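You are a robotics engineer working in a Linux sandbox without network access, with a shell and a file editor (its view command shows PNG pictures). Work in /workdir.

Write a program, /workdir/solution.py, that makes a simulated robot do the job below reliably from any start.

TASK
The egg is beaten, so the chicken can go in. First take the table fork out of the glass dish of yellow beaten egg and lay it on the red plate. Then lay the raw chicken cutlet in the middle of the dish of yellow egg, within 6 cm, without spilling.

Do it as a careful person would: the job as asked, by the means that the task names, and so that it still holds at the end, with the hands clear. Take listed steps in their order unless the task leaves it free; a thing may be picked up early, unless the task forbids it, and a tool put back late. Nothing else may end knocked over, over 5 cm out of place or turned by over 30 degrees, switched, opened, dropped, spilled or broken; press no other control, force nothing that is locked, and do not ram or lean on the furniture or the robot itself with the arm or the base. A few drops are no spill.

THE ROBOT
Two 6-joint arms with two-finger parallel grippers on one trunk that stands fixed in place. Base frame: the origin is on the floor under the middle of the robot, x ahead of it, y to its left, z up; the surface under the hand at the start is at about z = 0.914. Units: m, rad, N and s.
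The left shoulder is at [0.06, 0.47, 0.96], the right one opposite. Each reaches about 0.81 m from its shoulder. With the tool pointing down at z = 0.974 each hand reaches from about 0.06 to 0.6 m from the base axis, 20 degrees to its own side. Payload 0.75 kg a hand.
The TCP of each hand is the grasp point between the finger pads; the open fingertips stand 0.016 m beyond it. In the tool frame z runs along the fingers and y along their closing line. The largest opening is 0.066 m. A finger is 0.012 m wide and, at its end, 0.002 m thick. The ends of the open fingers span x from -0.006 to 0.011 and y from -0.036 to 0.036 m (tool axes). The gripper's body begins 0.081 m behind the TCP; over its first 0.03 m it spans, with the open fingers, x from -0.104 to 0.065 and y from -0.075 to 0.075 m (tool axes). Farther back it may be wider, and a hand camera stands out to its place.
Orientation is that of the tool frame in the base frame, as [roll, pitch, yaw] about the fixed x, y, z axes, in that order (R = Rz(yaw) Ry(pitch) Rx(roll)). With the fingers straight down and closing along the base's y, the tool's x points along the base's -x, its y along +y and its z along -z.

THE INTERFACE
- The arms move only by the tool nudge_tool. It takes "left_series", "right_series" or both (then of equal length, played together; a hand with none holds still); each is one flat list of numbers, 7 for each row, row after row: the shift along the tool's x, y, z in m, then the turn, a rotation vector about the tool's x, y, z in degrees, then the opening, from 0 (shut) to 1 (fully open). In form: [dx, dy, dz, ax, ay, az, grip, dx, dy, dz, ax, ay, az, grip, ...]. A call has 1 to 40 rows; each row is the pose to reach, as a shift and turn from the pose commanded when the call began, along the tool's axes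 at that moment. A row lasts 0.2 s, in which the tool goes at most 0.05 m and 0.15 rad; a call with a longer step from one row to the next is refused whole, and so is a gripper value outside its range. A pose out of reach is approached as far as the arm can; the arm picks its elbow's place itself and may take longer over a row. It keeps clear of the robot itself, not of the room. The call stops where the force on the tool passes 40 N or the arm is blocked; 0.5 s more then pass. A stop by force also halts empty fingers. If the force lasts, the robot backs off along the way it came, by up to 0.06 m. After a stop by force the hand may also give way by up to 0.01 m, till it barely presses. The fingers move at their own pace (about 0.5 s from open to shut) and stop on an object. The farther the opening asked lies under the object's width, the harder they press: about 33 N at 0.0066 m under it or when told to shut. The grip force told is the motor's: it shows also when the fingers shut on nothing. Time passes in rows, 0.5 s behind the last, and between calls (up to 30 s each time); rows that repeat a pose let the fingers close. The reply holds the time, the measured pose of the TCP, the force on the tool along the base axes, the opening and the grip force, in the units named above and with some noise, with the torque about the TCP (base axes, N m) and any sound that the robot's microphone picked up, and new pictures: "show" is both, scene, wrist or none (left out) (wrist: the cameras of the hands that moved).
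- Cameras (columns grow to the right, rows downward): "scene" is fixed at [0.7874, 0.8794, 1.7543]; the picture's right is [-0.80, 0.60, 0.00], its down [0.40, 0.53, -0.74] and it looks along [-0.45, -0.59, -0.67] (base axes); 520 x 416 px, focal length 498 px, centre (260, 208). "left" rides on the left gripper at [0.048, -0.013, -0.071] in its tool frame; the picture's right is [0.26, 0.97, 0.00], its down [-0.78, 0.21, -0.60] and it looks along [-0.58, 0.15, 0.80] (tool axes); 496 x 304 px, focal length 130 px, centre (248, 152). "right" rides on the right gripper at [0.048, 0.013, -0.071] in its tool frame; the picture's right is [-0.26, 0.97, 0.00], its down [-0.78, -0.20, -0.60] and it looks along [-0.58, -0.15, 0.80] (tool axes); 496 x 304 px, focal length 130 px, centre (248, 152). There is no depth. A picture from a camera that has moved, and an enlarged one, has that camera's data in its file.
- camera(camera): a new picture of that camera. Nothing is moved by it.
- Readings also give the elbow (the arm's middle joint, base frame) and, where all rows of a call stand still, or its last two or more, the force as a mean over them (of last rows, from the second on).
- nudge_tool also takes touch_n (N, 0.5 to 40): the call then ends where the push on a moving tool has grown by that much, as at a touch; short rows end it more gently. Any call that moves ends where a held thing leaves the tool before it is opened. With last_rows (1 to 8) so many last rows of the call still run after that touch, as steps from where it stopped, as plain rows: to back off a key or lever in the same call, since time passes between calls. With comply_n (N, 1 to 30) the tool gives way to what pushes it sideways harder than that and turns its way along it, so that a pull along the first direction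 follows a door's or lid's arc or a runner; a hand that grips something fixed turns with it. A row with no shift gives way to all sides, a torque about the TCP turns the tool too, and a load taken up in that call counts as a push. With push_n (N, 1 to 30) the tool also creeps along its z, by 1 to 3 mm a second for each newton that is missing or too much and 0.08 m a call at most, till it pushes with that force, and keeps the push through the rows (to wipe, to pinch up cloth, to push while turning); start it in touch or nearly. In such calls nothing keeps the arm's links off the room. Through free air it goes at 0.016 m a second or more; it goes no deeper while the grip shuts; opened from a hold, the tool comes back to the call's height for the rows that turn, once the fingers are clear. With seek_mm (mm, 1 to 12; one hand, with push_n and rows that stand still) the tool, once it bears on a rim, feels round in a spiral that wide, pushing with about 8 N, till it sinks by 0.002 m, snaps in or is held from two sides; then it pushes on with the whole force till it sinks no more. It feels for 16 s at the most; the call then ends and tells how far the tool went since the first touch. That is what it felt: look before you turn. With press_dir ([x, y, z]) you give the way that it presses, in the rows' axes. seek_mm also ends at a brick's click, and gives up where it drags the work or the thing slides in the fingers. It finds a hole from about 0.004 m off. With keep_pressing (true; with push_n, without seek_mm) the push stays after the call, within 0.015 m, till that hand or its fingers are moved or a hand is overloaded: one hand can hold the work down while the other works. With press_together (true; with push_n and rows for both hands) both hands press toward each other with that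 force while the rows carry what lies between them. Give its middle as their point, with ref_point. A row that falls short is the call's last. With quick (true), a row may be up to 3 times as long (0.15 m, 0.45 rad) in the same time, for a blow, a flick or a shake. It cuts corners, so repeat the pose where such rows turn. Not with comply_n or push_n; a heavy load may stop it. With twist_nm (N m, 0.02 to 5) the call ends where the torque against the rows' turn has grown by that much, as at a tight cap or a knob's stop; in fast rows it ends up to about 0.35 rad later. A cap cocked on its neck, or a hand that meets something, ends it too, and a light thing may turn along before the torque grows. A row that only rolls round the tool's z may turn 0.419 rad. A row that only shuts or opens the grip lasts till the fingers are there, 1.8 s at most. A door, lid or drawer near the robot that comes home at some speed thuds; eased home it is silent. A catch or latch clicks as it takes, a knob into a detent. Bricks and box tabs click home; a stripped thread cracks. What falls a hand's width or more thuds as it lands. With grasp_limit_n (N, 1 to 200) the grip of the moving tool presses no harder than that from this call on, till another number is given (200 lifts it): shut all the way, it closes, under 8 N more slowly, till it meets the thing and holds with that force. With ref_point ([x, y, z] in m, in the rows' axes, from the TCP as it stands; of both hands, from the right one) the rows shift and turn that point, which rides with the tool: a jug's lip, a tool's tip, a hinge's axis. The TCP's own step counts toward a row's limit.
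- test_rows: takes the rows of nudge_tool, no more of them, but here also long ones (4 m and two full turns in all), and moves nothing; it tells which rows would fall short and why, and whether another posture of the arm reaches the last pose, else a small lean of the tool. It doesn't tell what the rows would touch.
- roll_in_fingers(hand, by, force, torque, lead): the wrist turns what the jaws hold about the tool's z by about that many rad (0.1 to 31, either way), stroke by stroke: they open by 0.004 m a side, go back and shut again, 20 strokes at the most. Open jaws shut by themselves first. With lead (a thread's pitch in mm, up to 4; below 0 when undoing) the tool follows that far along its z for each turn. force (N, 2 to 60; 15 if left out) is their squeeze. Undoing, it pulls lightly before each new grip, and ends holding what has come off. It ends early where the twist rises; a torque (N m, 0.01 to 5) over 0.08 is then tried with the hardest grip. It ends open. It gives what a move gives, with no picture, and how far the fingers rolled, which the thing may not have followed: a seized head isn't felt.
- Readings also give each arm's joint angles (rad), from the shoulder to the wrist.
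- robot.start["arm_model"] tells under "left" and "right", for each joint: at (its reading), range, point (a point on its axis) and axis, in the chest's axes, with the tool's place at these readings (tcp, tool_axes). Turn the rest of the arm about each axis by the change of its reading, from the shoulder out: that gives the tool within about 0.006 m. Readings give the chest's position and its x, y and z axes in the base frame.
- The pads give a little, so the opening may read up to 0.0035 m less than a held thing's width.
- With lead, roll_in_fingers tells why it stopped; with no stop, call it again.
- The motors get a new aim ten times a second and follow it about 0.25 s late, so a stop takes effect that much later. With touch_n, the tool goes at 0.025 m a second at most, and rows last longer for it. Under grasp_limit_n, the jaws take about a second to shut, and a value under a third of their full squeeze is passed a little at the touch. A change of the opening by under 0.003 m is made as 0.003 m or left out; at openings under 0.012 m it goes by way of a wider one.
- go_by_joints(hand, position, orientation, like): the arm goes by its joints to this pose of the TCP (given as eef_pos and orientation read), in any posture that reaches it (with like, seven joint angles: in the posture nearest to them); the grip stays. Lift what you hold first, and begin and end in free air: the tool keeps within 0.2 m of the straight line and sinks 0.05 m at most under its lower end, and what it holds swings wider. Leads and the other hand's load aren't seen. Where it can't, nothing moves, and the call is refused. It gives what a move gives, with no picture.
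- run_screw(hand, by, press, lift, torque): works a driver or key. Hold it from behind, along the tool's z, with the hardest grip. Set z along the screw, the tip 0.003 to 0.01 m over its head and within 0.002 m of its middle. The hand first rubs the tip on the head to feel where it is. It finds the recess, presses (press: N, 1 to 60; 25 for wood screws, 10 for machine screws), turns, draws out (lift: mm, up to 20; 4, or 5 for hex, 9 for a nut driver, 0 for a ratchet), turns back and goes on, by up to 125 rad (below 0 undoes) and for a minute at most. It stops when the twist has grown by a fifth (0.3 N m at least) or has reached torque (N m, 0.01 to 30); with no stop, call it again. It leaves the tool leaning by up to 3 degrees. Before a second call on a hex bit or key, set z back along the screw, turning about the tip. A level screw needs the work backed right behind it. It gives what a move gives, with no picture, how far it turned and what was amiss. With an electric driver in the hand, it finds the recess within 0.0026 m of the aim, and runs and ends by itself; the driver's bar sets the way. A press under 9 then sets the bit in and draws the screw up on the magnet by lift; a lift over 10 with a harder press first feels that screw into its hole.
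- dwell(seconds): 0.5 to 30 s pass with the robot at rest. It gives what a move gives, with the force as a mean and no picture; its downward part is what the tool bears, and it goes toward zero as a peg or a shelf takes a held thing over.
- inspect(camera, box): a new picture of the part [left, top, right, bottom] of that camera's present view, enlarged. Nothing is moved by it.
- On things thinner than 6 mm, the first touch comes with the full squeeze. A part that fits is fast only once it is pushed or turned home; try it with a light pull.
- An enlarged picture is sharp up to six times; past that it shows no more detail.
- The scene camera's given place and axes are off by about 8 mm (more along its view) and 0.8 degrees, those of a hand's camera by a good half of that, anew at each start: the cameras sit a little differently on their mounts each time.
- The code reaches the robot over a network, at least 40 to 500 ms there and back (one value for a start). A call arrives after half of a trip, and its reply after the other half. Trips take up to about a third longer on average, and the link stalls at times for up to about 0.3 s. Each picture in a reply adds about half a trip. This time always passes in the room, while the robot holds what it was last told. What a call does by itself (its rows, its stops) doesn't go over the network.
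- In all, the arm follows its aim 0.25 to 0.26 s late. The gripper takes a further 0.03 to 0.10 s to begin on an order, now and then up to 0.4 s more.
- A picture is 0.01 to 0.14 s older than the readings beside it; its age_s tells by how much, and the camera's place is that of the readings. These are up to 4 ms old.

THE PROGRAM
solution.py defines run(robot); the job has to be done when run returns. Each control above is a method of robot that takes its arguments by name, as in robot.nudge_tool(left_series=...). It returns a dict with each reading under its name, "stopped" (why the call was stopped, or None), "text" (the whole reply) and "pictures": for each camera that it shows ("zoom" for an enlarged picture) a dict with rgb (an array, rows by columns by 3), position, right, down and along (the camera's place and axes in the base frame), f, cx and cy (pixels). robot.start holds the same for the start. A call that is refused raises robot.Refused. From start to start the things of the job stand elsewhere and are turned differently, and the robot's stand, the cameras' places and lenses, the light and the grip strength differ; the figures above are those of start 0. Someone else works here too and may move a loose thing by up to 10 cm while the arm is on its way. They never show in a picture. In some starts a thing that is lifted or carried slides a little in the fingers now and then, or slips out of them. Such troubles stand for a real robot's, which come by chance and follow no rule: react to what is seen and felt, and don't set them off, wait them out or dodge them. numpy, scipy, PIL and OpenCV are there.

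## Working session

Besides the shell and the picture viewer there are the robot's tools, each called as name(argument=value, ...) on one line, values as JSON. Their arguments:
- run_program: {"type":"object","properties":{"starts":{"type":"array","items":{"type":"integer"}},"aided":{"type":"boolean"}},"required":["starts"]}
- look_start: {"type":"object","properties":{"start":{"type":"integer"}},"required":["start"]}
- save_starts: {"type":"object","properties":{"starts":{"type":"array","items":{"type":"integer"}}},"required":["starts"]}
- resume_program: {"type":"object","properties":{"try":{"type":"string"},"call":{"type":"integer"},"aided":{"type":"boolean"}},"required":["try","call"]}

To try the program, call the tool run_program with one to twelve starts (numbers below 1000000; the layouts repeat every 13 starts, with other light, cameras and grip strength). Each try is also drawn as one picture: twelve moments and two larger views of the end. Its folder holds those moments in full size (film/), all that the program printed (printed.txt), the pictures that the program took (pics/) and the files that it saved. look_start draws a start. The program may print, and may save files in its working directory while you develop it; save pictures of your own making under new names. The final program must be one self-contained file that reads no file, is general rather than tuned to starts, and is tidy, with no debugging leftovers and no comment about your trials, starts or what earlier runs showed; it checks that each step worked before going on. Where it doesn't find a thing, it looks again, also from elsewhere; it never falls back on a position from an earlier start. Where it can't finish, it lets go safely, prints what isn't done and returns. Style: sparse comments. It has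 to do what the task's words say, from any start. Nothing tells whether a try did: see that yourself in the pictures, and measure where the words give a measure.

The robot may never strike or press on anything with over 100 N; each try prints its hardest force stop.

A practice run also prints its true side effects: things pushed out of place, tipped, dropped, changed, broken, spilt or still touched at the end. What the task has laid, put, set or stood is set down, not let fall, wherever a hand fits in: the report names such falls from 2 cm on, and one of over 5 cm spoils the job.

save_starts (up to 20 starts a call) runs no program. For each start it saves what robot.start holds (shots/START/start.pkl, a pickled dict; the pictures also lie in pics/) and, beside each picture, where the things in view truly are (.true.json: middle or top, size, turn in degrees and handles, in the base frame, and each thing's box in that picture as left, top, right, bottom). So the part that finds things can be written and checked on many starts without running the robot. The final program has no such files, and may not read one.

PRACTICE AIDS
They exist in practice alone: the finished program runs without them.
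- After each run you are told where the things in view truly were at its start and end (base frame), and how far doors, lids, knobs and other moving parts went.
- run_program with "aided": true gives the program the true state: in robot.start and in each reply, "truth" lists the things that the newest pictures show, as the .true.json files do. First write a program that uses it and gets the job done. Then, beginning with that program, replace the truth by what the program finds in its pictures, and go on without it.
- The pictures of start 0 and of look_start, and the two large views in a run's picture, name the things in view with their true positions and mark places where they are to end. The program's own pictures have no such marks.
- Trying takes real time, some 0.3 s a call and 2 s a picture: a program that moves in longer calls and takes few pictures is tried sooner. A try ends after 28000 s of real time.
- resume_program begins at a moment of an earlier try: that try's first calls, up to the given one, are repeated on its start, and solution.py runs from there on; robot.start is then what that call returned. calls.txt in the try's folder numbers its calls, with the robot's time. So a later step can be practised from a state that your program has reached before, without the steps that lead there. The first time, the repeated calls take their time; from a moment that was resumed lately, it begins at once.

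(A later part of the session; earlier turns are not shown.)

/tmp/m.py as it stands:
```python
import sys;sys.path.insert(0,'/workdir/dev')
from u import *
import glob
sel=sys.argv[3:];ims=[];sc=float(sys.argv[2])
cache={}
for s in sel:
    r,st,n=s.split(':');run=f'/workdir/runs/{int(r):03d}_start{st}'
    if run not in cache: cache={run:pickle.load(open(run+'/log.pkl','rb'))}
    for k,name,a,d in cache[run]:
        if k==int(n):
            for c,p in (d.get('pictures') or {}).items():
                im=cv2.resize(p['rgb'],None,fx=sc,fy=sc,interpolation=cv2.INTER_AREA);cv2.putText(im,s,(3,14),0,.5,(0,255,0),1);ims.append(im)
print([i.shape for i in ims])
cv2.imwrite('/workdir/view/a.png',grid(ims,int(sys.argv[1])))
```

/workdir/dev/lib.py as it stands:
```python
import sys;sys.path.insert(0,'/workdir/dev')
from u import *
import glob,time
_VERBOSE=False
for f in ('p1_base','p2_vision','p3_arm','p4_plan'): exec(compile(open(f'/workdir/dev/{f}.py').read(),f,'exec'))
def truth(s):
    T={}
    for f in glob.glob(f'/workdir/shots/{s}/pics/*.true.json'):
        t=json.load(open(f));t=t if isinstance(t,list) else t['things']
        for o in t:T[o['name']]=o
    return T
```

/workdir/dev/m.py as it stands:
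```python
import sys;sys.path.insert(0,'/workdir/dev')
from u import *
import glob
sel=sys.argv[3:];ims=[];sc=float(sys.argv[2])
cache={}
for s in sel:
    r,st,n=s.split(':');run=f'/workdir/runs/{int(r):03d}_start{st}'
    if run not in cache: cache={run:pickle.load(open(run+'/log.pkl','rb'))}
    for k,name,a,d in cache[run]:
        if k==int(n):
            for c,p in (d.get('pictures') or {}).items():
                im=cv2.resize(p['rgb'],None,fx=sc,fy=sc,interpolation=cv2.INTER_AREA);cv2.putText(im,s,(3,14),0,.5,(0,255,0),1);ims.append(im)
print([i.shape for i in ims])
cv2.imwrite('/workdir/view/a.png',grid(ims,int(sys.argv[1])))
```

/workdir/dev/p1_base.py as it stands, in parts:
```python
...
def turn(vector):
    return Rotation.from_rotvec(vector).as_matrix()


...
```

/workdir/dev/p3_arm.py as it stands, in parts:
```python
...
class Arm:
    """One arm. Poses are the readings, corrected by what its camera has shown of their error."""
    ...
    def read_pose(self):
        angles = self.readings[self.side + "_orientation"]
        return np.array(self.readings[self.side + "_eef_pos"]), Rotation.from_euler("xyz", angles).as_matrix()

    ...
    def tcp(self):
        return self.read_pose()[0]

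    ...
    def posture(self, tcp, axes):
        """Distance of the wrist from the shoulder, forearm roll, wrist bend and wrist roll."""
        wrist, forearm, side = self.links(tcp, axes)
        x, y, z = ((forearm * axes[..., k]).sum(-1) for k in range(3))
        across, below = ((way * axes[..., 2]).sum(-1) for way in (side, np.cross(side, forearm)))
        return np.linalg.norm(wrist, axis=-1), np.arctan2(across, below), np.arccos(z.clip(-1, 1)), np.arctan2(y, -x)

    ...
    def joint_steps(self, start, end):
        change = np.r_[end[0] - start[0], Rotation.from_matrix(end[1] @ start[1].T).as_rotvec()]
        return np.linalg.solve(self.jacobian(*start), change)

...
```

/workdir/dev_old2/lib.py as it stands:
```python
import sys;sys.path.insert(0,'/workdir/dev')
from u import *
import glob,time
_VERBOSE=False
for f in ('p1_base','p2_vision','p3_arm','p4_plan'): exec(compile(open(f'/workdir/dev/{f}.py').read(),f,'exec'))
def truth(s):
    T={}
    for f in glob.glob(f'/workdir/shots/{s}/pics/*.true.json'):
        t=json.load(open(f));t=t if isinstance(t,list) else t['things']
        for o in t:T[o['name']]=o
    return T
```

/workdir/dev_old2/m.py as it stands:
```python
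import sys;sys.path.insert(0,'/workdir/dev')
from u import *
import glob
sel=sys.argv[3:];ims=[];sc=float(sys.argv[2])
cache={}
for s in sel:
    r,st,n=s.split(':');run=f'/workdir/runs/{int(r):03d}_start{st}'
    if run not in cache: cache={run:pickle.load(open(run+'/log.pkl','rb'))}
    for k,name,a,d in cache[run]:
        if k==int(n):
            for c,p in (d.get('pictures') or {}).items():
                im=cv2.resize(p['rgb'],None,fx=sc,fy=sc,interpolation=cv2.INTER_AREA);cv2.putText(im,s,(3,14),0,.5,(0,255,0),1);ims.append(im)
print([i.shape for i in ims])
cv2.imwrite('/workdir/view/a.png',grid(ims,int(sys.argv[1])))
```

```bash
cd /workdir && for s in 7 11 3; do echo "== $s"; cat runs/012_start$s/dbg.txt | cut -c1-190; done
```

```text
== 7
[3 6s] sight dish True dish_err [ 0. -2.] scene
[3 6s] sight plate True plate_err [ 2. -5.] scene
[3 6s] survey dish_err [ 0. -2.] plate_err [ 2. -5.] cutlet_err [ 2. -7.]
[6 9s] sight dish True dish_err [-0. -2.] scene
[6 9s] sight dish True dish_err [4. 7.] left tilt [-2.  -1.8] mm 0.90
[7 9s] sight plate True plate_err [6. 4.] scene
[9 12s] sight dish True dish_err [4. 6.] scene
[9 12s] find_fork [0.3582 0.2894 0.9623 0.8826 0.3489 0.1563] 0.45 | fork [0.354, 0.284, 0.963] 0.855 21
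[9 12s] plan 0 -0.3 s -0.080 beta 25 flip 0 side 0 raised 0.000
[11 21s] sight dish False dish_err [4. 6.] left tilt [-2.  -1.8] mm 0.90
[11 21s] sight_fork [0.3571 0.2921 0.9646 0.9099 0.3404 0.1196] 0.85 seen 1.00 | fork [0.354, 0.284, 0.963] 0.855 21
[11 21s] plan 0 -0.3 s -0.080 beta 25 flip 0 side 0 raised 0.000
[14 27s] at grasp [0.3092 0.2315 0.9899] [0.309  0.2309 0.99  ] | fork [0.354, 0.284, 0.963] 0.855 21 F [3.3, -1.3, 7.7]
[15 29s] shut 0.0139 | fork [0.355, 0.284, 0.962] 0.873 21
[16 31s] lifted 0.0149
[16 31s] lay [0.5233 0.0162 0.9477 5.5851 0.0314 0.    ] 0.5 raised 0.000
  [17] l 21 [0.3366, 0.1736, 1.0297] [3.0, -2.6, 2.4] 0.0 23.3 stopped in row 8 (left hand): the held thing left the tool; the commanded pose is now the measured one 
[17 36s] TROUBLE the left arm was stopped: stopped in row 8 (left hand): the held thing left the tool; the commanded pose is now the measured one
[23 44s] sight dish True dish_err [4. 5.] scene
[23 44s] sight plate True plate_err [6. 3.] scene
[23 44s] survey dish_err [4. 5.] plate_err [6. 3.] cutlet_err [7. 1.]
[24 44s] sight dish True dish_err [4. 6.] scene
[24 44s] find_fork [ 0.4538  0.3182  0.925  -0.0124 -0.0937  3.1504] 0.45 | fork [0.45, 0.313, 0.923] 0.035 175
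[25 44s] sight dish True dish_err [4. 5.] scene
[25 44s] find_fork [ 0.4535  0.3182  0.9249 -0.0067 -0.0887  3.173 ] 0.49 | fork [0.45, 0.313, 0.923] 0.035 175
[25 44s] plan 0 2.0 s -0.020 beta 20 flip 0 side 0 raised 0.007
[27 56s] sight dish True dish_err [3. 4.] left tilt [-1.4 -1.3] mm 0.90
[27 56s] sight_fork [ 0.453   0.3169  0.9258  0.0799 -0.0991  3.1303] 0.57 seen 0.89 | fork [0.45, 0.313, 0.923] 0.035 175
[27 56s] plan 0 1.8 s -0.020 beta 20 flip 0 side 0 raised 0.006
[30 63s] at grasp [0.4315 0.3152 0.934 ] [0.4322 0.3143 0.9362] | fork [0.45, 0.313, 0.923] 0.035 175 F [2.5, -1.6, 9.4]
[31 64s] shut 0.0092 | fork [0.45, 0.31, 0.923] 0.052 175
[32 67s] lifted 0.0092
[32 67s] lay [ 0.5195  0.0272  0.9403  5.4105 -0.041   3.1416] 1.8 raised 0.001
[34 72s] sight plate True plate_err [4. 5.] left tilt [-3.  -0.8] mm 0.90
[34 72s] lay [ 0.5255  0.0201  0.9441  5.4105 -0.0822  3.1416] 1.3 raised 0.000
[37 78s] at lay [0.5118 0.0365 0.9557] [0.5117 0.0358 0.9506] 0.0092 | fork [0.522, 0.017, 0.936] -0.925 177 F [19.5, -18.0, 7.0]
[43 89s] sight dish True dish_err [5. 5.] scene
[43 89s] sight plate True plate_err [6. 4.] scene
[43 89s] survey dish_err [5. 5.] plate_err [6. 4.] cutlet_err [7. 2.]
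[44 89s] sight plate True plate_err [6. 4.] scene
[44 89s] find_fork [0.526  0.0257 0.9365 5.3541 0.0344 3.1952] 0.85 | fork [0.522, 0.017, 0.936] -0.925 177
[45 89s] find_cutlet cutlet_err [7. 1.]
[45 89s] cutlet plan left 0.5 [-50.  -0. -10.  -0.]
[47 97s] sight_cutlet cutlet_err [5. 3.]
[47 97s] cutlet plan left 0.3 [-40.   0. -10.   0.]
[51 101s] at cutlet [0.358  0.0525 0.9316] [0.3481 0.0442 0.9364] | fork [0.522, 0.017, 0.936] -0.925 177 F [2.2, -5.8, 13.8]
  [53] l 7 [0.3515, 0.0446, 0.9714] [5.5, -8.2, 3.9] 0.0067 0.1 stopped in row 4 (left hand): the held thing left the tool; the commanded pose is now the measured one 
[53 108s] TROUBLE the left arm was stopped: stopped in row 4 (left hand): the held thing left the tool; the commanded pose is now the measured one
[61 121s] sight dish True dish_err [-6.  5.] left tilt [-3.3 -0.4] mm 0.90
[61 121s] sight plate True plate_err [14. 13.] left tilt [-3.5 -0.3] mm 0.90
[61 121s] survey dish_err [-6.  5.] plate_err [14. 13.] cutlet_err [10.  3.]
[63 123s] sight plate True plate_err [12. 15.] left tilt [-3.2 -0.1] mm 0.90
[63 123s] find_fork [0.5357 0.0288 0.9352 5.4322 0.031  3.0611] 0.54 | fork [0.522, 0.017, 0.936] -0.925 177
[65 128s] find_cutlet cutlet_err [8. 2.]
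[65 128s] cutlet plan left 0.4 [-55.   0. -10.   0.]
[67 130s] sight_cutlet cutlet_err [2. 2.]
[67 130s] cutlet plan left 0.3 [-55.   0. -10.   0.]
[71 134s] at cutlet [0.3686 0.0686 0.9316] [0.3694 0.0665 0.9312] | fork [0.522, 0.017, 0.936] -0.925 177 F [3.2, -3.5, 9.0]
[73 142s] lifted 0.0241
[76 146s] sight dish True dish_err [1. 2.] left tilt [-2.4 -1.4] mm 0.90
[80 150s] at egg [0.4411 0.3226 0.9409] [0.4401 0.3222 0.9386] 0.024 | fork [0.522, 0.017, 0.936] -0.925 177 F [2.5, -1.0, 7.2]
[86 158s] sight dish True dish_err [-6.  5.] left tilt [-3.2 -0.5] mm 0.90
[86 158s] sight plate True plate_err [14. 13.] left tilt [-3.5 -0.4] mm 0.90
[86 158s] survey dish_err [-6.  5.] plate_err [14. 13.] cutlet_err [-3.  6.]
[88 160s] sight plate True plate_err [13. 14.] left tilt [-3.1 -0.2] mm 0.90
[88 160s] find_fork [0.5361 0.0276 0.9361 5.4375 0.0252 3.0354] 0.50 | fork [0.522, 0.017, 0.936] -0.925 177
[90 166s] sight dish True dish_err [3. 6.] left tilt [-2.3 -1.4] mm 0.90
[90 166s] find_cutlet cutlet_err [4. 4.]
== 11
[3 6s] sight dish True dish_err [ 1. -1.] scene
[3 6s] sight plate True plate_err [5. 2.] scene
[3 6s] survey dish_err [ 1. -1.] plate_err [5. 2.] cutlet_err [ 3. -3.]
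[6 9s] sight dish True dish_err [ 1. -1.] scene
[6 9s] sight dish True dish_err [ 2. -5.] left tilt [0.2 0.8] mm 0.89
[7 9s] sight plate True plate_err [ 6. -1.] scene
[9 13s] sight dish True dish_err [ 2. -5.] scene
[9 13s] find_fork [0.5036 0.1808 0.964  3.2711 0.3701 0.0968] 0.74 | fork [0.495, 0.185, 0.963] -3.019 21
[9 13s] plan 0 19.4 s -0.080 beta 10 flip 0 side 13 raised 0.000
[12 28s] sight dish False dish_err [ 2. -5.] left tilt [0.2 0.8] mm 0.89
[12 28s] sight_fork [0.4951 0.1836 0.9613 3.2558 0.3848 0.1664] 0.77 seen 1.00 | fork [0.495, 0.185, 0.963] -3.019 21
[12 28s] plan 0 10.8 s -0.080 beta 10 flip 0 side 13 raised 0.000
[16 35s] at grasp [0.5699 0.1921 0.9899] [0.5698 0.1927 0.9818] | fork [0.495, 0.185, 0.963] -3.019 21 F [26.8, -13.7, 4.8]
[17 36s] shut 0.0112 | fork [0.494, 0.186, 0.963] -3.002 21
[18 38s] lifted 0.0112
[18 38s] lay [ 0.4887 -0.1286  0.9684  5.236  -0.422   0.    ] 8.5 raised 0.000
[21 52s] sight plate False plate_err [ 6. -1.] left tilt [0.2 0.8] mm 0.89
[22 52s] sight plate True plate_err [ 5. -2.] scene
[22 52s] lay [ 0.4885 -0.1289  0.9684  5.236  -0.422   0.    ] 7.6 raised 0.000
[25 58s] at lay [ 0.4519 -0.066   0.9348] [ 0.4504 -0.067   0.9355] 0.0112 | fork [0.488, -0.12, 0.972] -1.030 24 F [5.6, -7.5, 7.9]
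[31 70s] sight dish True dish_err [ 3. -5.] scene
[31 70s] sight plate True plate_err [ 6. -1.] scene
[31 70s] survey dish_err [ 3. -5.] plate_err [ 6. -1.] cutlet_err [ 5. -7.]
[32 70s] sight plate True plate_err [ 6. -1.] scene
[32 70s] find_fork [ 0.4809 -0.1208  0.9434  5.1114  0.1612  0.026 ] 0.31 | fork [0.477, -0.118, 0.944] -1.169 9
[33 70s] find_cutlet cutlet_err [ 5. -6.]
[33 70s] cutlet plan left 1.5 [-50.   0. -25.   0.]
[35 79s] sight_cutlet cutlet_err [ -1. -11.]
[35 79s] cutlet plan left 1.1 [-50.  -0. -30.  -0.]
[39 83s] at cutlet [ 0.3455 -0.0528  0.9314] [ 0.3447 -0.0542  0.9358] | fork [0.477, -0.118, 0.944] -1.169 9 F [6.2, -2.9, 16.1]
[41 89s] lifted 0.0256
[43 93s] sight dish True dish_err [ 0. -3.] left tilt [0.1 1.6] mm 0.89
[47 97s] at egg [0.4036 0.2185 0.9422] [0.4031 0.2168 0.9418] 0.0256 | fork [0.477, -0.118, 0.944] -1.169 9 F [1.1, -0.7, 7.2]
[53 107s] sight dish True dish_err [ 2. -5.] scene
[53 107s] sight plate True plate_err [ 6. -2.] scene
[53 107s] survey dish_err [ 2. -5.] plate_err [ 6. -2.] cutlet_err [-4. -9.]
[54 107s] sight plate True plate_err [ 6. -1.] scene
[54 107s] find_fork [ 0.4808 -0.1206  0.9432  5.1087  0.163   0.0346] 0.33 | fork [0.477, -0.118, 0.944] -1.169 9
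[55 107s] sight dish True dish_err [ 3. -5.] scene
[55 107s] find_cutlet cutlet_err [ 5. -7.]
== 3
[3 6s] sight dish True dish_err [-3.  2.] scene
[3 6s] sight plate True plate_err [-5.  3.] scene
[3 6s] survey dish_err [-3.  2.] plate_err [-5.  3.] cutlet_err [-7.  1.]
[6 9s] sight dish True dish_err [-3.  1.] scene
[6 9s] sight dish True dish_err [9. 5.] left tilt [-2.7 -1.6] mm 0.90
[7 9s] sight plate True plate_err [8. 7.] scene
[9 12s] sight dish True dish_err [9. 5.] scene
[9 12s] find_fork [ 0.3977  0.3772  0.9618  5.3495  0.3469 -0.0789] 0.42 | fork [0.39, 0.37, 0.963] -0.925 21
[9 12s] plan 0 0.8 s -0.066 beta 10 flip 0 side 0 raised 0.000
[11 21s] sight dish False dish_err [9. 5.] left tilt [-2.7 -1.6] mm 0.90
[11 21s] sight_fork [0.3926 0.3742 0.9621 5.3669 0.3776 0.0875] 0.99 seen 1.00 | fork [0.39, 0.37, 0.963] -0.925 21
[11 21s] plan 0 0.7 s -0.066 beta 10 flip 0 side 0 raised 0.000
[14 28s] at grasp [0.355  0.4239 0.9853] [0.3552 0.4232 0.9849] | fork [0.39, 0.37, 0.963] -0.925 21 F [0.6, 1.3, 5.7]
[15 30s] shut 0.012 | fork [0.39, 0.369, 0.963] -0.925 21
[16 31s] lifted 0.0118
[16 31s] lay [ 0.4932 -0.0143  0.951   5.4105 -0.0555  0.    ] 1.7 raised 0.000
[18 38s] sight plate False plate_err [8. 7.] left tilt [-2.7 -1.6] mm 0.90
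[19 38s] sight plate True plate_err [8. 7.] scene
[19 38s] lay [ 0.493  -0.0144  0.951   5.4105 -0.0555  0.    ] 1.6 raised 0.000
[23 45s] at lay [0.4507 0.0366 0.9469] [0.45   0.0356 0.9433] 0.0118 | fork [0.485, -0.019, 0.956] -0.890 12 F [20.6, -23.6, 3.6]
[29 56s] sight dish True dish_err [9. 5.] scene
[29 56s] sight plate True plate_err [9. 7.] scene
[29 56s] survey dish_err [9. 5.] plate_err [9. 7.] cutlet_err [7. 5.]
[30 56s] sight plate True plate_err [8. 7.] scene
[30 56s] find_fork [ 0.4863 -0.0092  0.942   5.3509  0.1385 -0.0138] 0.62 | fork [0.481, -0.017, 0.943] -0.942 9
[31 56s] find_cutlet cutlet_err [10.  6.]
[31 56s] cutlet plan left 0.9 [-55.   0. -15.   0.]
[33 64s] sight_cutlet cutlet_err [7. 5.]
[33 64s] cutlet plan left 0.5 [-50.  -0. -15.   0.]
[36 68s] at cutlet [0.356  0.0101 0.9317] [0.3548 0.0073 0.9329] | fork [0.481, -0.017, 0.943] -0.942 9 F [1.4, -2.9, 6.8]
[38 76s] lifted 0.0281
[40 79s] sight dish True dish_err [6. 4.] left tilt [-2.7 -2.3] mm 0.90
[44 83s] at egg [0.4104 0.2829 0.9409] [0.4111 0.282  0.9428] 0.0269 | fork [0.481, -0.017, 0.943] -0.942 9 F [1.7, -0.2, 6.0]
[50 93s] sight dish True dish_err [10.  5.] scene
[50 93s] sight plate True plate_err [9. 7.] scene
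[50 93s] survey dish_err [10.  5.] plate_err [9. 7.] cutlet_err [-0.  7.]
[51 93s] sight plate True plate_err [8. 7.] scene
[51 93s] find_fork [ 0.4872 -0.0096  0.9428  5.3494  0.1445 -0.0095] 0.63 | fork [0.481, -0.017, 0.943] -0.942 9
[52 93s] sight dish True dish_err [10.  5.] scene
[52 93s] find_cutlet cutlet_err [12.  2.]
```

View /workdir/runs/012_start11/film.png

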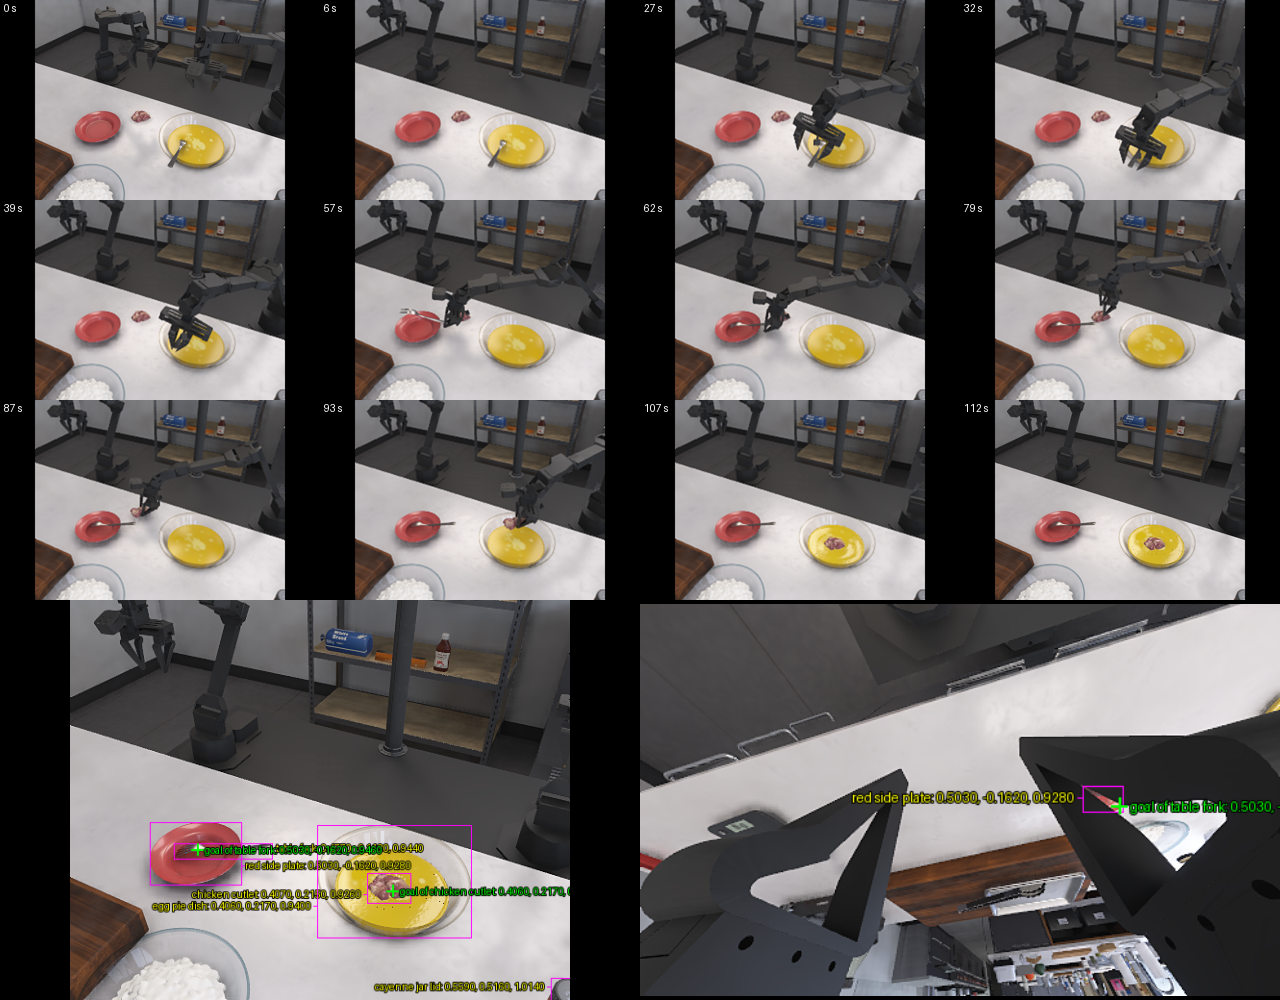

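```bash
cd /workdir && export OMP_NUM_THREADS=1 OPENBLAS_NUM_THREADS=1; cat > /tmp/j.py <<'E'
exec(open('/workdir/dev/lib.py').read())
run=sys.argv[1];lo,hi=int(sys.argv[2]),int(sys.argv[3])
s=int(run.split('start')[1])%13
st=pickle.load(open(f'/workdir/shots/{s}/start.pkl','rb'));a=Arm(None,dict(st),'left')
for n,name,k,d in pickle.load(open(f'/workdir/runs/{run}/log.pkl','rb')):
    if lo<=n<=hi and name=='nudge_tool' and 'left_series' in k:
        a.readings.update(d);r=np.array(k['left_series']).reshape(-1,7)
        print(n,len(r),'last',r[-1].round(4),'\n   ',d['left_eef_pos'],'F',d['left_force'],'q',d['left_joint angles'],'reach %.3f'%a.posture(*a.pose)[0],d['left_opening'],d['left_grasp_force'],[x for x in d if 'reach' in x or 'sound' in x])
print(a.upper,a.fore,a.hand,st['arm_model']['left']['range'])
E
python3 /tmp/j.py 012_start3 17 26; python3 /tmp/j.py 012_start7 46 53;  python3 /tmp/j.py 012_start11 10 18; python3 dev/m.py 2 1 12:7:47 12:7:51 12:7:67 12:7:71
```

```text
17 19 last [ -0.3702  -0.1614  -0.0273   0.3622 -24.0259  -2.9153   0.    ] 
    [0.4506, 0.0369, 0.9869] F [-18.1, 22.1, -9.3] q [0.841, 0.794, 0.0, 0.59, -0.012, 1.593, -0.037] reach 0.594 0.0118 21.2 []
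20 3 last [ 0.0033 -0.0017  0.0141  0.5883 -1.1819 -0.0613  0.    ] 
    [0.4492, 0.0361, 0.953] F [21.0, -23.2, 4.7] q [0.843, 0.78, 0.0, 0.728, -0.009, 1.484, -0.031] reach 0.585 0.0118 21.1 []
21 2 last [-0.0038 -0.0008 -0.0143  0.2026 -1.3687  0.4073  0.    ] 
    [0.4491, 0.0333, 0.9611] F [0.5, -0.5, -7.4] q [0.843, 0.778, 0.0, 0.705, 0.0, 1.494, -0.035] reach 0.586 0.0116 21.6 []
22 4 last [ 0.0058  0.0031  0.0243 -0.8713  0.4359  0.198   0.    ] 
    [0.45, 0.0356, 0.9433] F [20.6, -23.6, 3.6] q [0.843, 0.768, 0.0, 0.785, -0.012, 1.424, -0.038] reach 0.580 0.0118 21.2 []
24 1 last [0.     0.     0.     0.     0.     0.     0.2705] 
    [0.4501, 0.0362, 0.9427] F [9.9, -11.4, 4.9] q [0.843, 0.766, 0.0, 0.789, -0.016, 1.422, -0.038] reach 0.579 0.0176 0.1 []
25 1 last [0.     0.     0.     0.     0.     0.     0.4339] 
    [0.4504, 0.0366, 0.9407] F [2.2, -2.4, 0.5] q [0.843, 0.766, 0.0, 0.794, -0.017, 1.417, -0.038] reach 0.579 0.0287 0.1 []
26 1 last [0.     0.     0.     0.     0.     0.     0.5455] 
    [0.4505, 0.0363, 0.9436] F [-14.2, 16.3, -5.4] q [0.843, 0.768, 0.0, 0.782, -0.017, 1.429, -0.037] reach 0.580 0.0357 0.0 []
0.30581420830301526 0.30004507994633073 0.19971026513426895 [[-3.05433, 3.05433], [-1.81514, 1.22173], [0.0, 0.0], [0.03491, 3.10669], [-3.05433, 3.05433], [-1.8326, 2.19911], [-3.05433, 3.05433]]
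46 16 last [-0.1355 -0.4201  0.182   3.8888 -7.0742 49.0332  1.    ] 
    [0.3563, 0.0623, 0.9707] F [-12.1, 19.1, -6.8] q [0.962, 0.454, 0.0, 1.232, -0.049, 1.351, 0.105] reach 0.526 0.066 0.1 []
48 5 last [-0.004  -0.002   0.028  -1.7974 -1.0511 -9.7202  1.    ] 
    [0.3596, 0.0531, 0.948] F [1.1, -1.5, 5.7] q [0.979, 0.49, 0.0, 1.251, -0.084, 1.281, 0.298] reach 0.523 0.066 0.1 []
49 1 last [ 0.001  -0.0108 -0.0077  0.9376  0.2175  1.1155  1.    ] 
    [0.3496, 0.0474, 0.9487] F [-10.4, 17.3, -6.0] q [0.997, 0.49, 0.0, 1.246, -0.072, 1.293, 0.298] reach 0.524 0.066 0.0 []
50 4 last [ 0.0072 -0.0005  0.0265  0.0124  0.6532  0.027   1.    ] 
    [0.3481, 0.0442, 0.9364] F [2.2, -5.8, 13.8] q [1.002, 0.494, 0.0, 1.285, -0.072, 1.236, 0.295] reach 0.518 0.066 0.0 []
52 8 last [0. 0. 0. 0. 0. 0. 0.] 
    [0.3534, 0.0478, 0.9345] F [3.9, -1.0, 11.2] q [0.99, 0.496, 0.0, 1.288, -0.072, 1.229, 0.293] reach 0.518 0.0334 4.0 []
53 7 last [-0.0157  0.0023 -0.1006  0.7493 -3.0885  0.004   0.    ] 
    [0.3515, 0.0446, 0.9714] F [5.5, -8.2, 3.9] q [0.995, 0.485, 0.0, 1.18, -0.066, 1.356, 0.286] reach 0.534 0.0067 0.1 []
0.3058422632665407 0.29998303285352657 0.199710014771418 [[-3.05433, 3.05433], [-1.81514, 1.22173], [0.0, 0.0], [0.03491, 3.10669], [-3.05433, 3.05433], [-1.8326, 2.19911], [-3.05433, 3.05433]]
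10 32 last [ -0.3424  -0.2779   0.1444 -18.8475 -18.846  173.407    1.    ] 
    [0.5641, 0.1799, 1.0356] F [5.4, -3.0, 6.0] q [0.494, 0.635, 0.0, 0.738, 0.084, 1.457, -2.585] reach 0.584 0.0659 0.3 []
11 1 last [ 0.0009 -0.013  -0.0106  1.0791 -0.0665 -0.1332  1.    ] 
    [0.5649, 0.1918, 1.0295] F [22.0, -11.8, 6.6] q [0.475, 0.635, 0.0, 0.75, 0.08, 1.473, -2.594] reach 0.583 0.0659 0.0 []
13 3 last [-0.0003 -0.0048  0.0309 -0.0462  0.7323  1.0093  0.6667] 
    [0.5697, 0.1924, 0.9927] F [26.6, -14.8, 5.1] q [0.473, 0.639, 0.0, 0.869, 0.075, 1.358, -2.62] reach 0.572 0.0442 0.1 []
14 2 last [ 0.0079  0.0059 -0.011  -1.0157  1.8524  0.3244  0.6667] 
    [0.5738, 0.1912, 1.0041] F [-4.0, 3.0, -7.8] q [0.473, 0.635, 0.0, 0.843, 0.072, 1.358, -2.627] reach 0.574 0.0442 0.0 []
15 4 last [-0.0118 -0.0059  0.0197  0.125  -1.076  -0.3381  0.6667] 
    [0.5698, 0.1927, 0.9818] F [26.8, -13.7, 4.8] q [0.473, 0.621, 0.0, 0.937, 0.077, 1.292, -2.628] reach 0.565 0.0442 0.0 []
17 4 last [0. 0. 0. 0. 0. 0. 0.] 
    [0.5692, 0.1914, 0.9817] F [13.8, -8.2, 0.4] q [0.473, 0.62, 0.0, 0.942, 0.082, 1.286, -2.628] reach 0.564 0.0112 30.1 []
18 7 last [ 0.0061  0.0105 -0.081  -0.4943  0.8035 -0.1142  0.    ] 
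    [0.5567, 0.1975, 1.0588] F [-1.4, -0.6, -9.3] q [0.473, 0.592, 0.0, 0.733, 0.082, 1.518, -2.613] reach 0.584 0.0112 29.6 []
0.30587824375067935 0.3000833717485859 0.19981233695645523 [[-3.05433, 3.05433], [-1.81514, 1.22173], [0.0, 0.0], [0.03491, 3.10669], [-3.05433, 3.05433], [-1.8326, 2.19911], [-3.05433, 3.05433]]
[(304, 496, 3), (304, 496, 3), (304, 496, 3), (304, 496, 3)]
```

View /workdir/view/a.png

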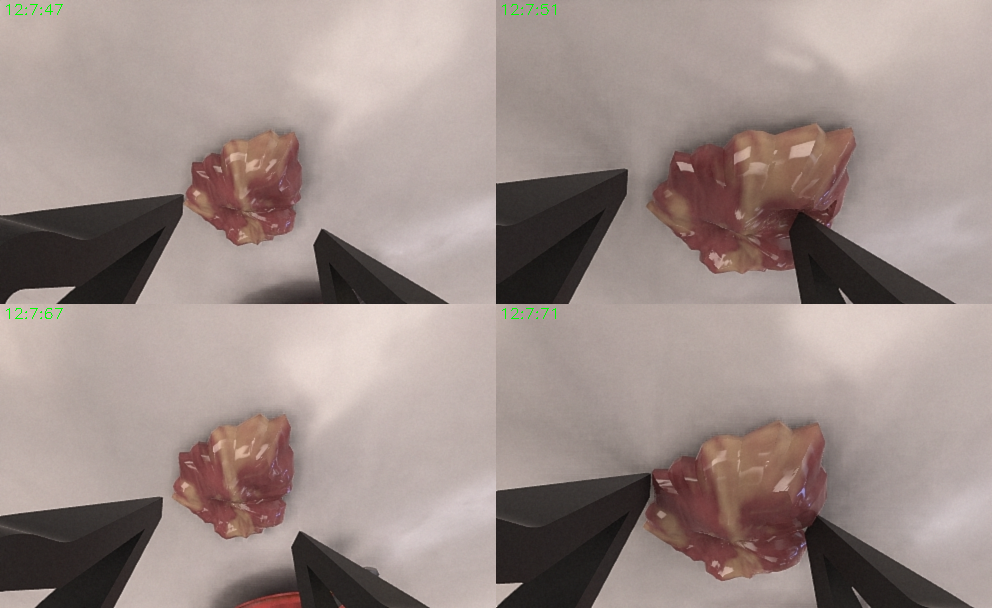

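```bash
cd /workdir && export OMP_NUM_THREADS=1 OPENBLAS_NUM_THREADS=1; cat > /tmp/lag.py <<'E'
exec(open('/workdir/dev/lib.py').read())
def series(run):
    s=int(run.split('start')[1])%13
    st=pickle.load(open(f'/workdir/shots/{s}/start.pkl','rb'));a=Arm(None,dict(st),'left');aim=a.read_pose();out=[]
    q0=np.array(st['left_joint angles'])[[0,1,3,4,5,6]]
    for n,name,k,d in pickle.load(open(f'/workdir/runs/{run}/log.pkl','rb')):
        if name=='nudge_tool' and 'left_series' in k:
            a.readings.update(d);r=np.array(k['left_series']).reshape(-1,7)
            P=[aim]+[(aim[0]+aim[1]@x[:3],aim[1]@turn(np.radians(x[3:6]))) for x in r]
            steps=np.array([a.joint_steps(p,q) for p,q in zip(P,P[1:])])
            aim=P[-1];q=np.array(d['left_joint angles'])[[0,1,3,4,5,6]]
            found=a.joint_steps(a.read_pose(),aim)
            out.append(dict(n=n,rows=len(r),steps=steps,found=found,dq=q-q0,q=q,stop=d['stopped'],z=a.tcp[2],t=d['time_s'],F=d['left_force']));q0=q
            if d['stopped'] or any('out of reach' in x for x in d): aim=a.read_pose()
    return out
if __name__=='__main__':
    np.set_printoptions(precision=0,suppress=True,formatter={'float':lambda v:f'{v:5.0f}'})
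    for o in series(sys.argv[1]):
        print(f"{o['n']:3} {o['rows']:2} z{o['z']:.3f} sum",o['steps'].sum(0)[:3]*1000,'last',o['steps'][-1][:3]*1000,'dq',o['dq'][:3]*1000,'found',o['found']*1000,'S' if o['stop'] else '')
E
python3 /tmp/lag.py 012_start7
```

```text
  1  8 z1.173 sum [  441  -478   227] last [  106   -57    39] dq [ -506  -438   157] found [  -11    -6     9     1    -1    -7] 
  4  8 z1.137 sum [ -447   678  -505] last [  -21    89   -97] dq [  403   687  -539] found [    2     8   -17     3    10    12] 
  8  9 z1.169 sum [  299  -707   644] last [   67   -65    47] dq [ -338  -654   535] found [    3    -9     3     9    12     4] 
 10 10 z1.036 sum [ -827   498    16] last [  -20    46   -27] dq [  764   515   -19] found [   -2    15   -12    -2    -8    -4] 
 12  3 z1.010 sum [   -3    13    88] last [   -1     6    22] dq [    7    17    68] found [    1    12     5    -3    -5    -2] 
 13  4 z0.990 sum [    2    12    53] last [    0     3    13] dq [    0    11    54] found [    3    14     4    -5    -3     0] 
 15  4 z0.989 sum [    0     0     0] last [    0     0     0] dq [    0     1     2] found [    2    14     1    -4    -1    -1] 
 16  6 z1.045 sum [   -0   -57  -179] last [    0    -2   -27] dq [    0   -15  -167] found [    3   -23   -15    -5     5     8] 
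 17 21 z1.030 sum [   10   535  -507] last [    5    13   -18] dq [   95   157  -145] found [   37   304  -275   105  -418  1085] S
 18  1 z1.030 sum [    0     0     0] last [    0     0     0] dq [    0     0     0] found [    0     0    -1    -0     0     0] 
 19  1 z1.030 sum [    0     0     0] last [    0     0     0] dq [    0     0     0] found [    0    -1     1    -0    -2     1] 
 20  1 z1.030 sum [    0     0     0] last [    0     0     0] dq [    0     0     0] found [    1    -1     1    -0    -2    -0] 
 21  5 z1.099 sum [   -0    19  -256] last [    0     6   -55] dq [    0    17  -257] found [   -1     8    -8     6     5    -1] 
 22 12 z1.172 sum [  793  -817   628] last [  108   -23    16] dq [ -884  -717   461] found [   -8    -2     1    10     9    -3] 
 26 11 z0.977 sum [ -487   485   282] last [  -11    38    -6] dq [  459   506   260] found [   -4    13   -16    13    -7    -6] 
 28  3 z0.956 sum [  -30    36    67] last [  -10    14    15] dq [   30    37    42] found [   -4    14     7    15    -9   -14] 
 29  5 z0.936 sum [   -1    31    41] last [   -0     7     8] dq [    2    29    38] found [   -3    14    12    16   -12   -13] 
 31  4 z0.936 sum [    0     0     0] last [    0     0    -0] dq [    3     0     0] found [    1    15    10    11    -9    -5] 
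 32  7 z1.007 sum [    0  -117  -181] last [   -0    -7   -21] dq [   -3   -78  -164] found [   -3   -17   -14    12     5   -10] 
 33 14 z0.997 sum [ -237   794 -1128] last [   -4    34   -61] dq [  225   815 -1227] found [   -5     4    -1    -3    -8     7] 
 35  3 z0.974 sum [  -10     9    79] last [   -3     4    20] dq [    9    19    46] found [   -5    -5    30     7   -28     4] 
 36  4 z0.951 sum [   -1   -30    98] last [   -0    -4    24] dq [    3    -5    89] found [   -4   -26    32    -1   -27     2] 
 38  1 z0.949 sum [    0     0     0] last [    0     0     0] dq [    0     0     3] found [   -4   -25    26    -4   -23     1] 
 39  1 z0.949 sum [    0     0     0] last [    0     0     0] dq [    0     2    -2] found [   -4   -28    31    -2   -30     1] 
 40  1 z0.950 sum [    0     0     0] last [    0     0     0] dq [    0     0    -3] found [   -4   -26    30    -1   -32     1] 
 41  5 z1.010 sum [   -0   -45  -180] last [   -0    -2   -43] dq [    2   -11  -187] found [   -2   -53    23     1   -18    -3] 
 42 19 z1.171 sum [  629 -1404  1324] last [   63   -16    10] dq [ -723 -1344  1128] found [  -28    -7    10    15     3   -19] 
 46 16 z0.971 sum [ -976   997  -418] last [   -5    35   -40] dq [  924  1025  -477] found [   -5    15   -17    -5     4     1] 
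 48  5 z0.948 sum [  -15    32    43] last [   -3     7     1] dq [   17    36    19] found [   -3    12     4    -0   -10    -3] 
 49  1 z0.949 sum [  -16    -1   -22] last [  -16    -1   -22] dq [   18     0    -5] found [   -0     9   -13    -5     1     5] 
 50  4 z0.936 sum [   -0    13    70] last [    5     3    10] dq [    5     4    39] found [    5    20    18    -8   -12     0] 
 52  8 z0.934 sum [    0     0     0] last [    0     0     0] dq [  -12     2     3] found [   -8    19    13    -5    -5    -6] 
 53  7 z0.971 sum [   -0   -75  -215] last [   -0    -0   -27] dq [    5   -11  -108] found [   -2   -49   -87    -3    98     8] S
 54  4 z0.940 sum [    0    31    96] last [    0     5    18] dq [    0    21    70] found [    0    13    21     1   -11    -1] 
 55  1 z0.940 sum [    0     0     0] last [    0     0     0] dq [    3     0     1] found [    2    14    19     2    -8    -0] 
 56  1 z0.940 sum [    0     0     0] last [    0     0     0] dq [    0     0     0] found [    4    14    18     2    -8    -2] 
 57  1 z0.939 sum [    0     0     0] last [    0     0     0] dq [    2     0     0] found [    4    12    20     2   -10    -1] 
 58  5 z1.005 sum [    0   -64  -212] last [    0    -1   -45] dq [   -2    -9  -202] found [    3   -30    -7    -4     4     5] 
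 59 17 z1.168 sum [  827 -1154   902] last [   94   -15    10] dq [ -960 -1061   667] found [  -42     4    -7    22    10   -35] 
 60 11 z1.139 sum [ -790   960  -934] last [  -15    92  -140] dq [  746  1009 -1051] found [   -3    26   -31     5    13     8] 
 62  2 z1.139 sum [  -27    10   -19] last [  -27    10   -16] dq [   22     5   -11] found [   -8    32   -44    12    19     3] 
 64  3 z1.148 sum [ -100   -43    12] last [  -52     1   -41] dq [  105     7   -45] found [   -4    -7    -3     3    -2     0] 
 66  7 z0.972 sum [   -4   -19   702] last [   -0    19    35] dq [    9     9   599] found [    1    18     4    -0    -9     5] 
 68  3 z0.948 sum [  -10   -36    89] last [   -2    -3    29] dq [    2    -2    84] found [   -7   -15     7    10    -5    -8] 
 69  1 z0.946 sum [   -2    -7     3] last [   -2    -7     3] dq [    5     0     8] found [   -4   -21     2     7     5    -6] 
 70  3 z0.931 sum [    2    46    47] last [    1     2    13] dq [    0    14    28] found [   -2    15    16    -3    -8    -2] 
 72  8 z0.929 sum [    0     0     0] last [    0     0     0] dq [   -5     0     7] found [   -7    15    10    -1     1    -7] 
 73  7 z1.005 sum [    0   -71  -229] last [   -0    -1   -26] dq [    5   -24  -216] found [   -2   -24   -17    -1    12     1] 
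 74 12 z1.020 sum [  527  -423   589] last [   28    -6     4] dq [ -543  -400   523] found [   -6   -18    -0    14     6    -7] 
 75  1 z1.026 sum [   22     1   -35] last [   22     1   -35] dq [  -21     0   -17] found [   -4   -18   -16    17    -2   -13] 
 77  6 z0.959 sum [   16   110   148] last [    3    14    15] dq [   -9    87   117] found [    2    15     5    10    -6    -4] 
 78  1 z0.959 sum [    6   -42     3] last [    6   -42     3] dq [   -8    -3     3] found [   -1   -24     5    13    -1    -4] 
 79  4 z0.939 sum [   -0    56    43] last [   -0     4    10] dq [   -2    17    47] found [   -2    17    -3    20     2    -4] 
 81  1 z0.937 sum [    0     0     0] last [    0     0    -0] dq [    2     4     0] found [   -0    14    -3    13     1    -1] 
 82  1 z0.937 sum [    0     0     0] last [    0     0    -0] dq [    0     0     0] found [   -0    13    -3    19     2   -11] 
 83  1 z0.936 sum [    0     0     0] last [    0     0    -0] dq [    0     0     4] found [   -1    14    -6    21     6   -10] 
 84  5 z1.007 sum [   -0  -105  -164] last [   -0    -9   -35] dq [   -9   -60  -168] found [   -9   -25   -12    19     8   -18] 
 85  9 z1.142 sum [ -452   318  -859] last [  -79    93  -146] dq [  436   350  -980] found [  -13    25   -19    10     7    -8] 
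 87  2 z1.141 sum [   19     6    -4] last [   19     6    -4] dq [   -7    14   -20] found [   -0    18    -9    10     2     4] 
 89  6 z1.142 sum [  356  -427   610] last [   81   -42    58] dq [ -368  -339   510] found [   -0   -18    -3    17     3     4] 
 91  9 z1.174 sum [  309  -688   634] last [   67   -65    46] dq [ -388  -669   544] found [  -35    -4     2    21     8   -27] 
```

```bash
cd /workdir && export OMP_NUM_THREADS=1 OPENBLAS_NUM_THREADS=1; cat > /tmp/lag2.py <<'E'
exec(open('/tmp/lag.py').read().split("if __name__")[0])
for run in sorted(glob.glob('/workdir/runs/01[02]_start*')):
    run=run.split('/')[-1];S=series(run);out=run+'\n'
    for j in range(6):
        for sg in(-1,1):
            v=[o['found'][j]*1000 for o in S if not o['stop'] and o['z']>0.945 and abs(o['steps'][-1]).max()<.05 and o['steps'][-1][j]*sg>0 and o['steps'][-3:,j].sum()*sg>0.008]
            out+=f" {'-+'[sg>0]}{np.median(v) if v else 0:4.0f}/{np.std(v) if v else 0:2.0f}({len(v):2})"
        out+=' |'
    print(out)
E
python3 /tmp/lag2.py
```

```text
010_start0
 -   3/ 3( 8) +  11/ 8( 9) | - -27/11(17) +  -1/ 7(14) | - -21/ 5(12) +  -2/ 3(17) | - -21/ 5(14) + -16/ 3( 8) | -  -3/ 6(16) +  10/ 5(13) | -   9/ 5(13) +  16/ 5(16) |
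010_start1
 -  -1/ 2(14) +   2/ 1( 6) | - -36/ 8(26) +   7/ 5(41) | -  -9/ 6(38) +  12/ 5(38) | -  -9/ 4(25) +  -2/ 4(18) | -  -9/ 5(53) +  -0/ 5(26) | -  -3/ 4(11) +   5/ 4(27) |
010_start2
 -  -3/ 0( 1) +   2/11( 7) | - -19/14( 8) +   5/ 4( 5) | -  -5/ 3( 4) +   7/ 8(11) | -  -3/ 6( 4) +  -0/ 5( 3) | - -12/ 5( 7) +   5/ 5( 5) | - -17/ 8( 6) +   1/ 3( 5) |
010_start3
 -  -8/ 0( 1) +   2/ 0( 1) | - -17/ 0( 1) +  14/ 1( 3) | -  -7/ 0( 1) +   5/ 5( 3) | -  -2/ 1( 2) +   0/ 0( 0) | -  -7/ 4( 3) +   4/ 0( 1) | -  -5/ 3( 2) +  -3/ 0( 1) |
010_start4
 -   0/ 0( 0) +   3/ 2( 3) | - -12/ 0( 1) +  22/ 4( 2) | - -12/ 0( 2) +   2/ 2( 2) | -  -7/ 1( 3) +   4/ 0( 2) | -   1/ 0( 2) +   6/ 0( 1) | -  -5/ 3( 2) +  16/ 0( 1) |
010_start5
 -   2/ 1( 4) +  33/ 3( 9) | - -14/ 2( 2) +   7/ 2(16) | - -10/ 2( 8) +   3/ 0( 2) | - -24/ 2(10) + -14/ 0( 1) | -   3/ 3( 2) +  11/ 5(16) | -  21/ 6( 9) +  16/ 7( 9) |
012_start11
 -  -3/ 0( 1) +   0/15( 3) | - -36/13( 9) +   9/ 6( 4) | - -10/11( 7) +   8/ 7( 7) | -   1/ 8( 7) +   7/ 2( 2) | -  -7/ 3( 6) +  -2/ 8( 8) | -  -7/ 3( 3) +   3/12( 8) |
012_start3
 -  -4/ 3( 4) +   0/ 5( 2) | - -21/15( 6) +  11/ 3( 5) | -  -7/ 8( 6) +   5/ 5( 7) | - -11/ 3( 3) +   7/ 7( 4) | -  -3/ 4( 6) +   5/ 5( 8) | -  -4/ 3( 5) +   4/ 2( 5) |
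012_start7
 -  -5/ 2( 7) +  -2/ 3( 4) | - -24/10(10) +  13/ 9( 8) | - -15/15(11) +   5/12( 7) | -  10/ 9( 5) +  10/ 5( 7) | -  -6/ 9( 9) +   5/ 7(10) | -  -6/ 6( 7) +   3/ 5(10) |
```

```bash
cd /workdir && cat dev/exp2.py; cat dev/exp1.py | head -40; sed -n 15,30p runs/012_start11/calls.txt | cut -c1-150; python3 dev/m.py 2 1 12:11:21 12:11:25 12:3:18 12:3:23
```

```text
def run(robot):
    global _VERBOSE;_VERBOSE=True
    rd=dict(robot.start);rng=np.random.default_rng(1)
    A={h:Arm(robot,rd,h) for h in ('left','right')}
    a=A['right'];a.move([.25,-.45,1.15],facing(0),within=.05)
    a=A['left']
    for r,z,lean in [(.3,1.1,0),(.45,1.06,0),(.6,1.03,25)]:
        p,R=at(a.shoulder+level(-.8)*r,z),facing(-.8,math.radians(lean))
        a.move(p,R,within=1)
        for i in range(7):
            s=[.02,.005,.01][i%3]
            a.move(p+rng.uniform(-s,s,3),turn(rng.uniform(-2*s,2*s,3))@R,within=1,pace=.015)
        print(a.lag)
def run(robot):
    rd=dict(robot.start)
    L,R=Arm(robot,rd,'left'),Arm(robot,rd,'right')
    v=View(rd['pictures']['scene'])
    D=spot_disc(v,v.yellow,EGG);P=spot_disc(v,v.red,PLATE)
    C=middle_of(find_cutlet(v,WORK_AREA.mean(0),.45,D,P))
    R.move([.25,-.45,1.15],facing(0),within=.05)
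    L.move(at(D,1.13)+[-.05,0,0],facing(0))
    w=L.look(ring(D,.17,.93));D=L.level_on(w,w.yellow,D,EGG);print(D,_TRUTH['dish']['centre'],np.degrees(Rotation.from_matrix(L.tilt).as_rotvec()),L.rise,L.mount,L.mount_match)
    for yaw,off,lean,force,zt in EXP:
      try:
        print('EXP',yaw,off,lean,force,zt)
        ax=facing(math.radians(yaw),math.radians(lean))
        L.move(at(C,.93)-ax[:,2]*.06,ax)
        w=L.look(ring(C,.07,.92));o=find_cutlet(w,C,.08,D,P);C=middle_of(o);print('cutlet',C,_TRUTH['cutlet']['centre'])
        u=level(math.radians(yaw));vv=np.cross(UP,u);a=(o-C)@u[:2];b=(o-C)@vv[:2];m=abs(a-off)<.005
        print('chord',b[m].min().round(4),b[m].max().round(4))
        g=at(C,TOP+zt)+u*off+vv*(b[m].min()+b[m].max())/2-ax[:,2]*FINGER_TIP
        L.move(g+[0,0,.025],ax,within=.003,pace=.015)
        L.move(g,ax,within=.02,pace=.006);print('goal',g,L.tcp,rd['left_force'])
        def snap(t):
            L.look(ring(L.tcp,.06,L.tcp[2]-.01));robot.inspect(camera='scene',box=zoom_box(v,ring(L.tcp,.08,L.tcp[2])));print(t,rd['time_s'],rd['left_opening'],rd['left_grasp_force'],_TRUTH['cutlet']['centre'],_TRUTH['cutlet']['top_z'])
        snap('down')
        L.set_grip(0,force,8);snap('shut')
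        L.move(g+[0,0,.05],ax,pace=.01,within=.02);snap('up')
        L.move(g+[-.05,.1,.05],ax,within=.02);L.move(g+[0,0,.05],ax,within=.02);robot.dwell(seconds=5);snap('carried')
        L.move(g+[0,0,.005],ax,pace=.012,within=.02)
      except Trouble as e: print(e)
      L.set_grip(FULL_OPENING,rows=4)
      L.move(g+[0,0,.07],ax,pace=.02)
EXP=[(-50,0,8,5,.001),(-50,0,8,8,.001),(-50,0,8,15,.001),(0,.006,0,6,.001)]
15 34.6 s nudge_tool
16 34.7 s inspect
17 36.5 s nudge_tool
18 38.5 s nudge_tool
19 49.5 s nudge_tool
20 52.5 s nudge_tool
21 52.6 s inspect
22 52.9 s inspect
23 56.6 s nudge_tool
24 58.1 s nudge_tool
25 58.2 s inspect
26 59.8 s nudge_tool
27 61.7 s nudge_tool
28 63.1 s nudge_tool
29 65.1 s nudge_tool
30 70.2 s nudge_tool
[(304, 496, 3), (416, 520, 3), (304, 496, 3), (416, 520, 3)]
```

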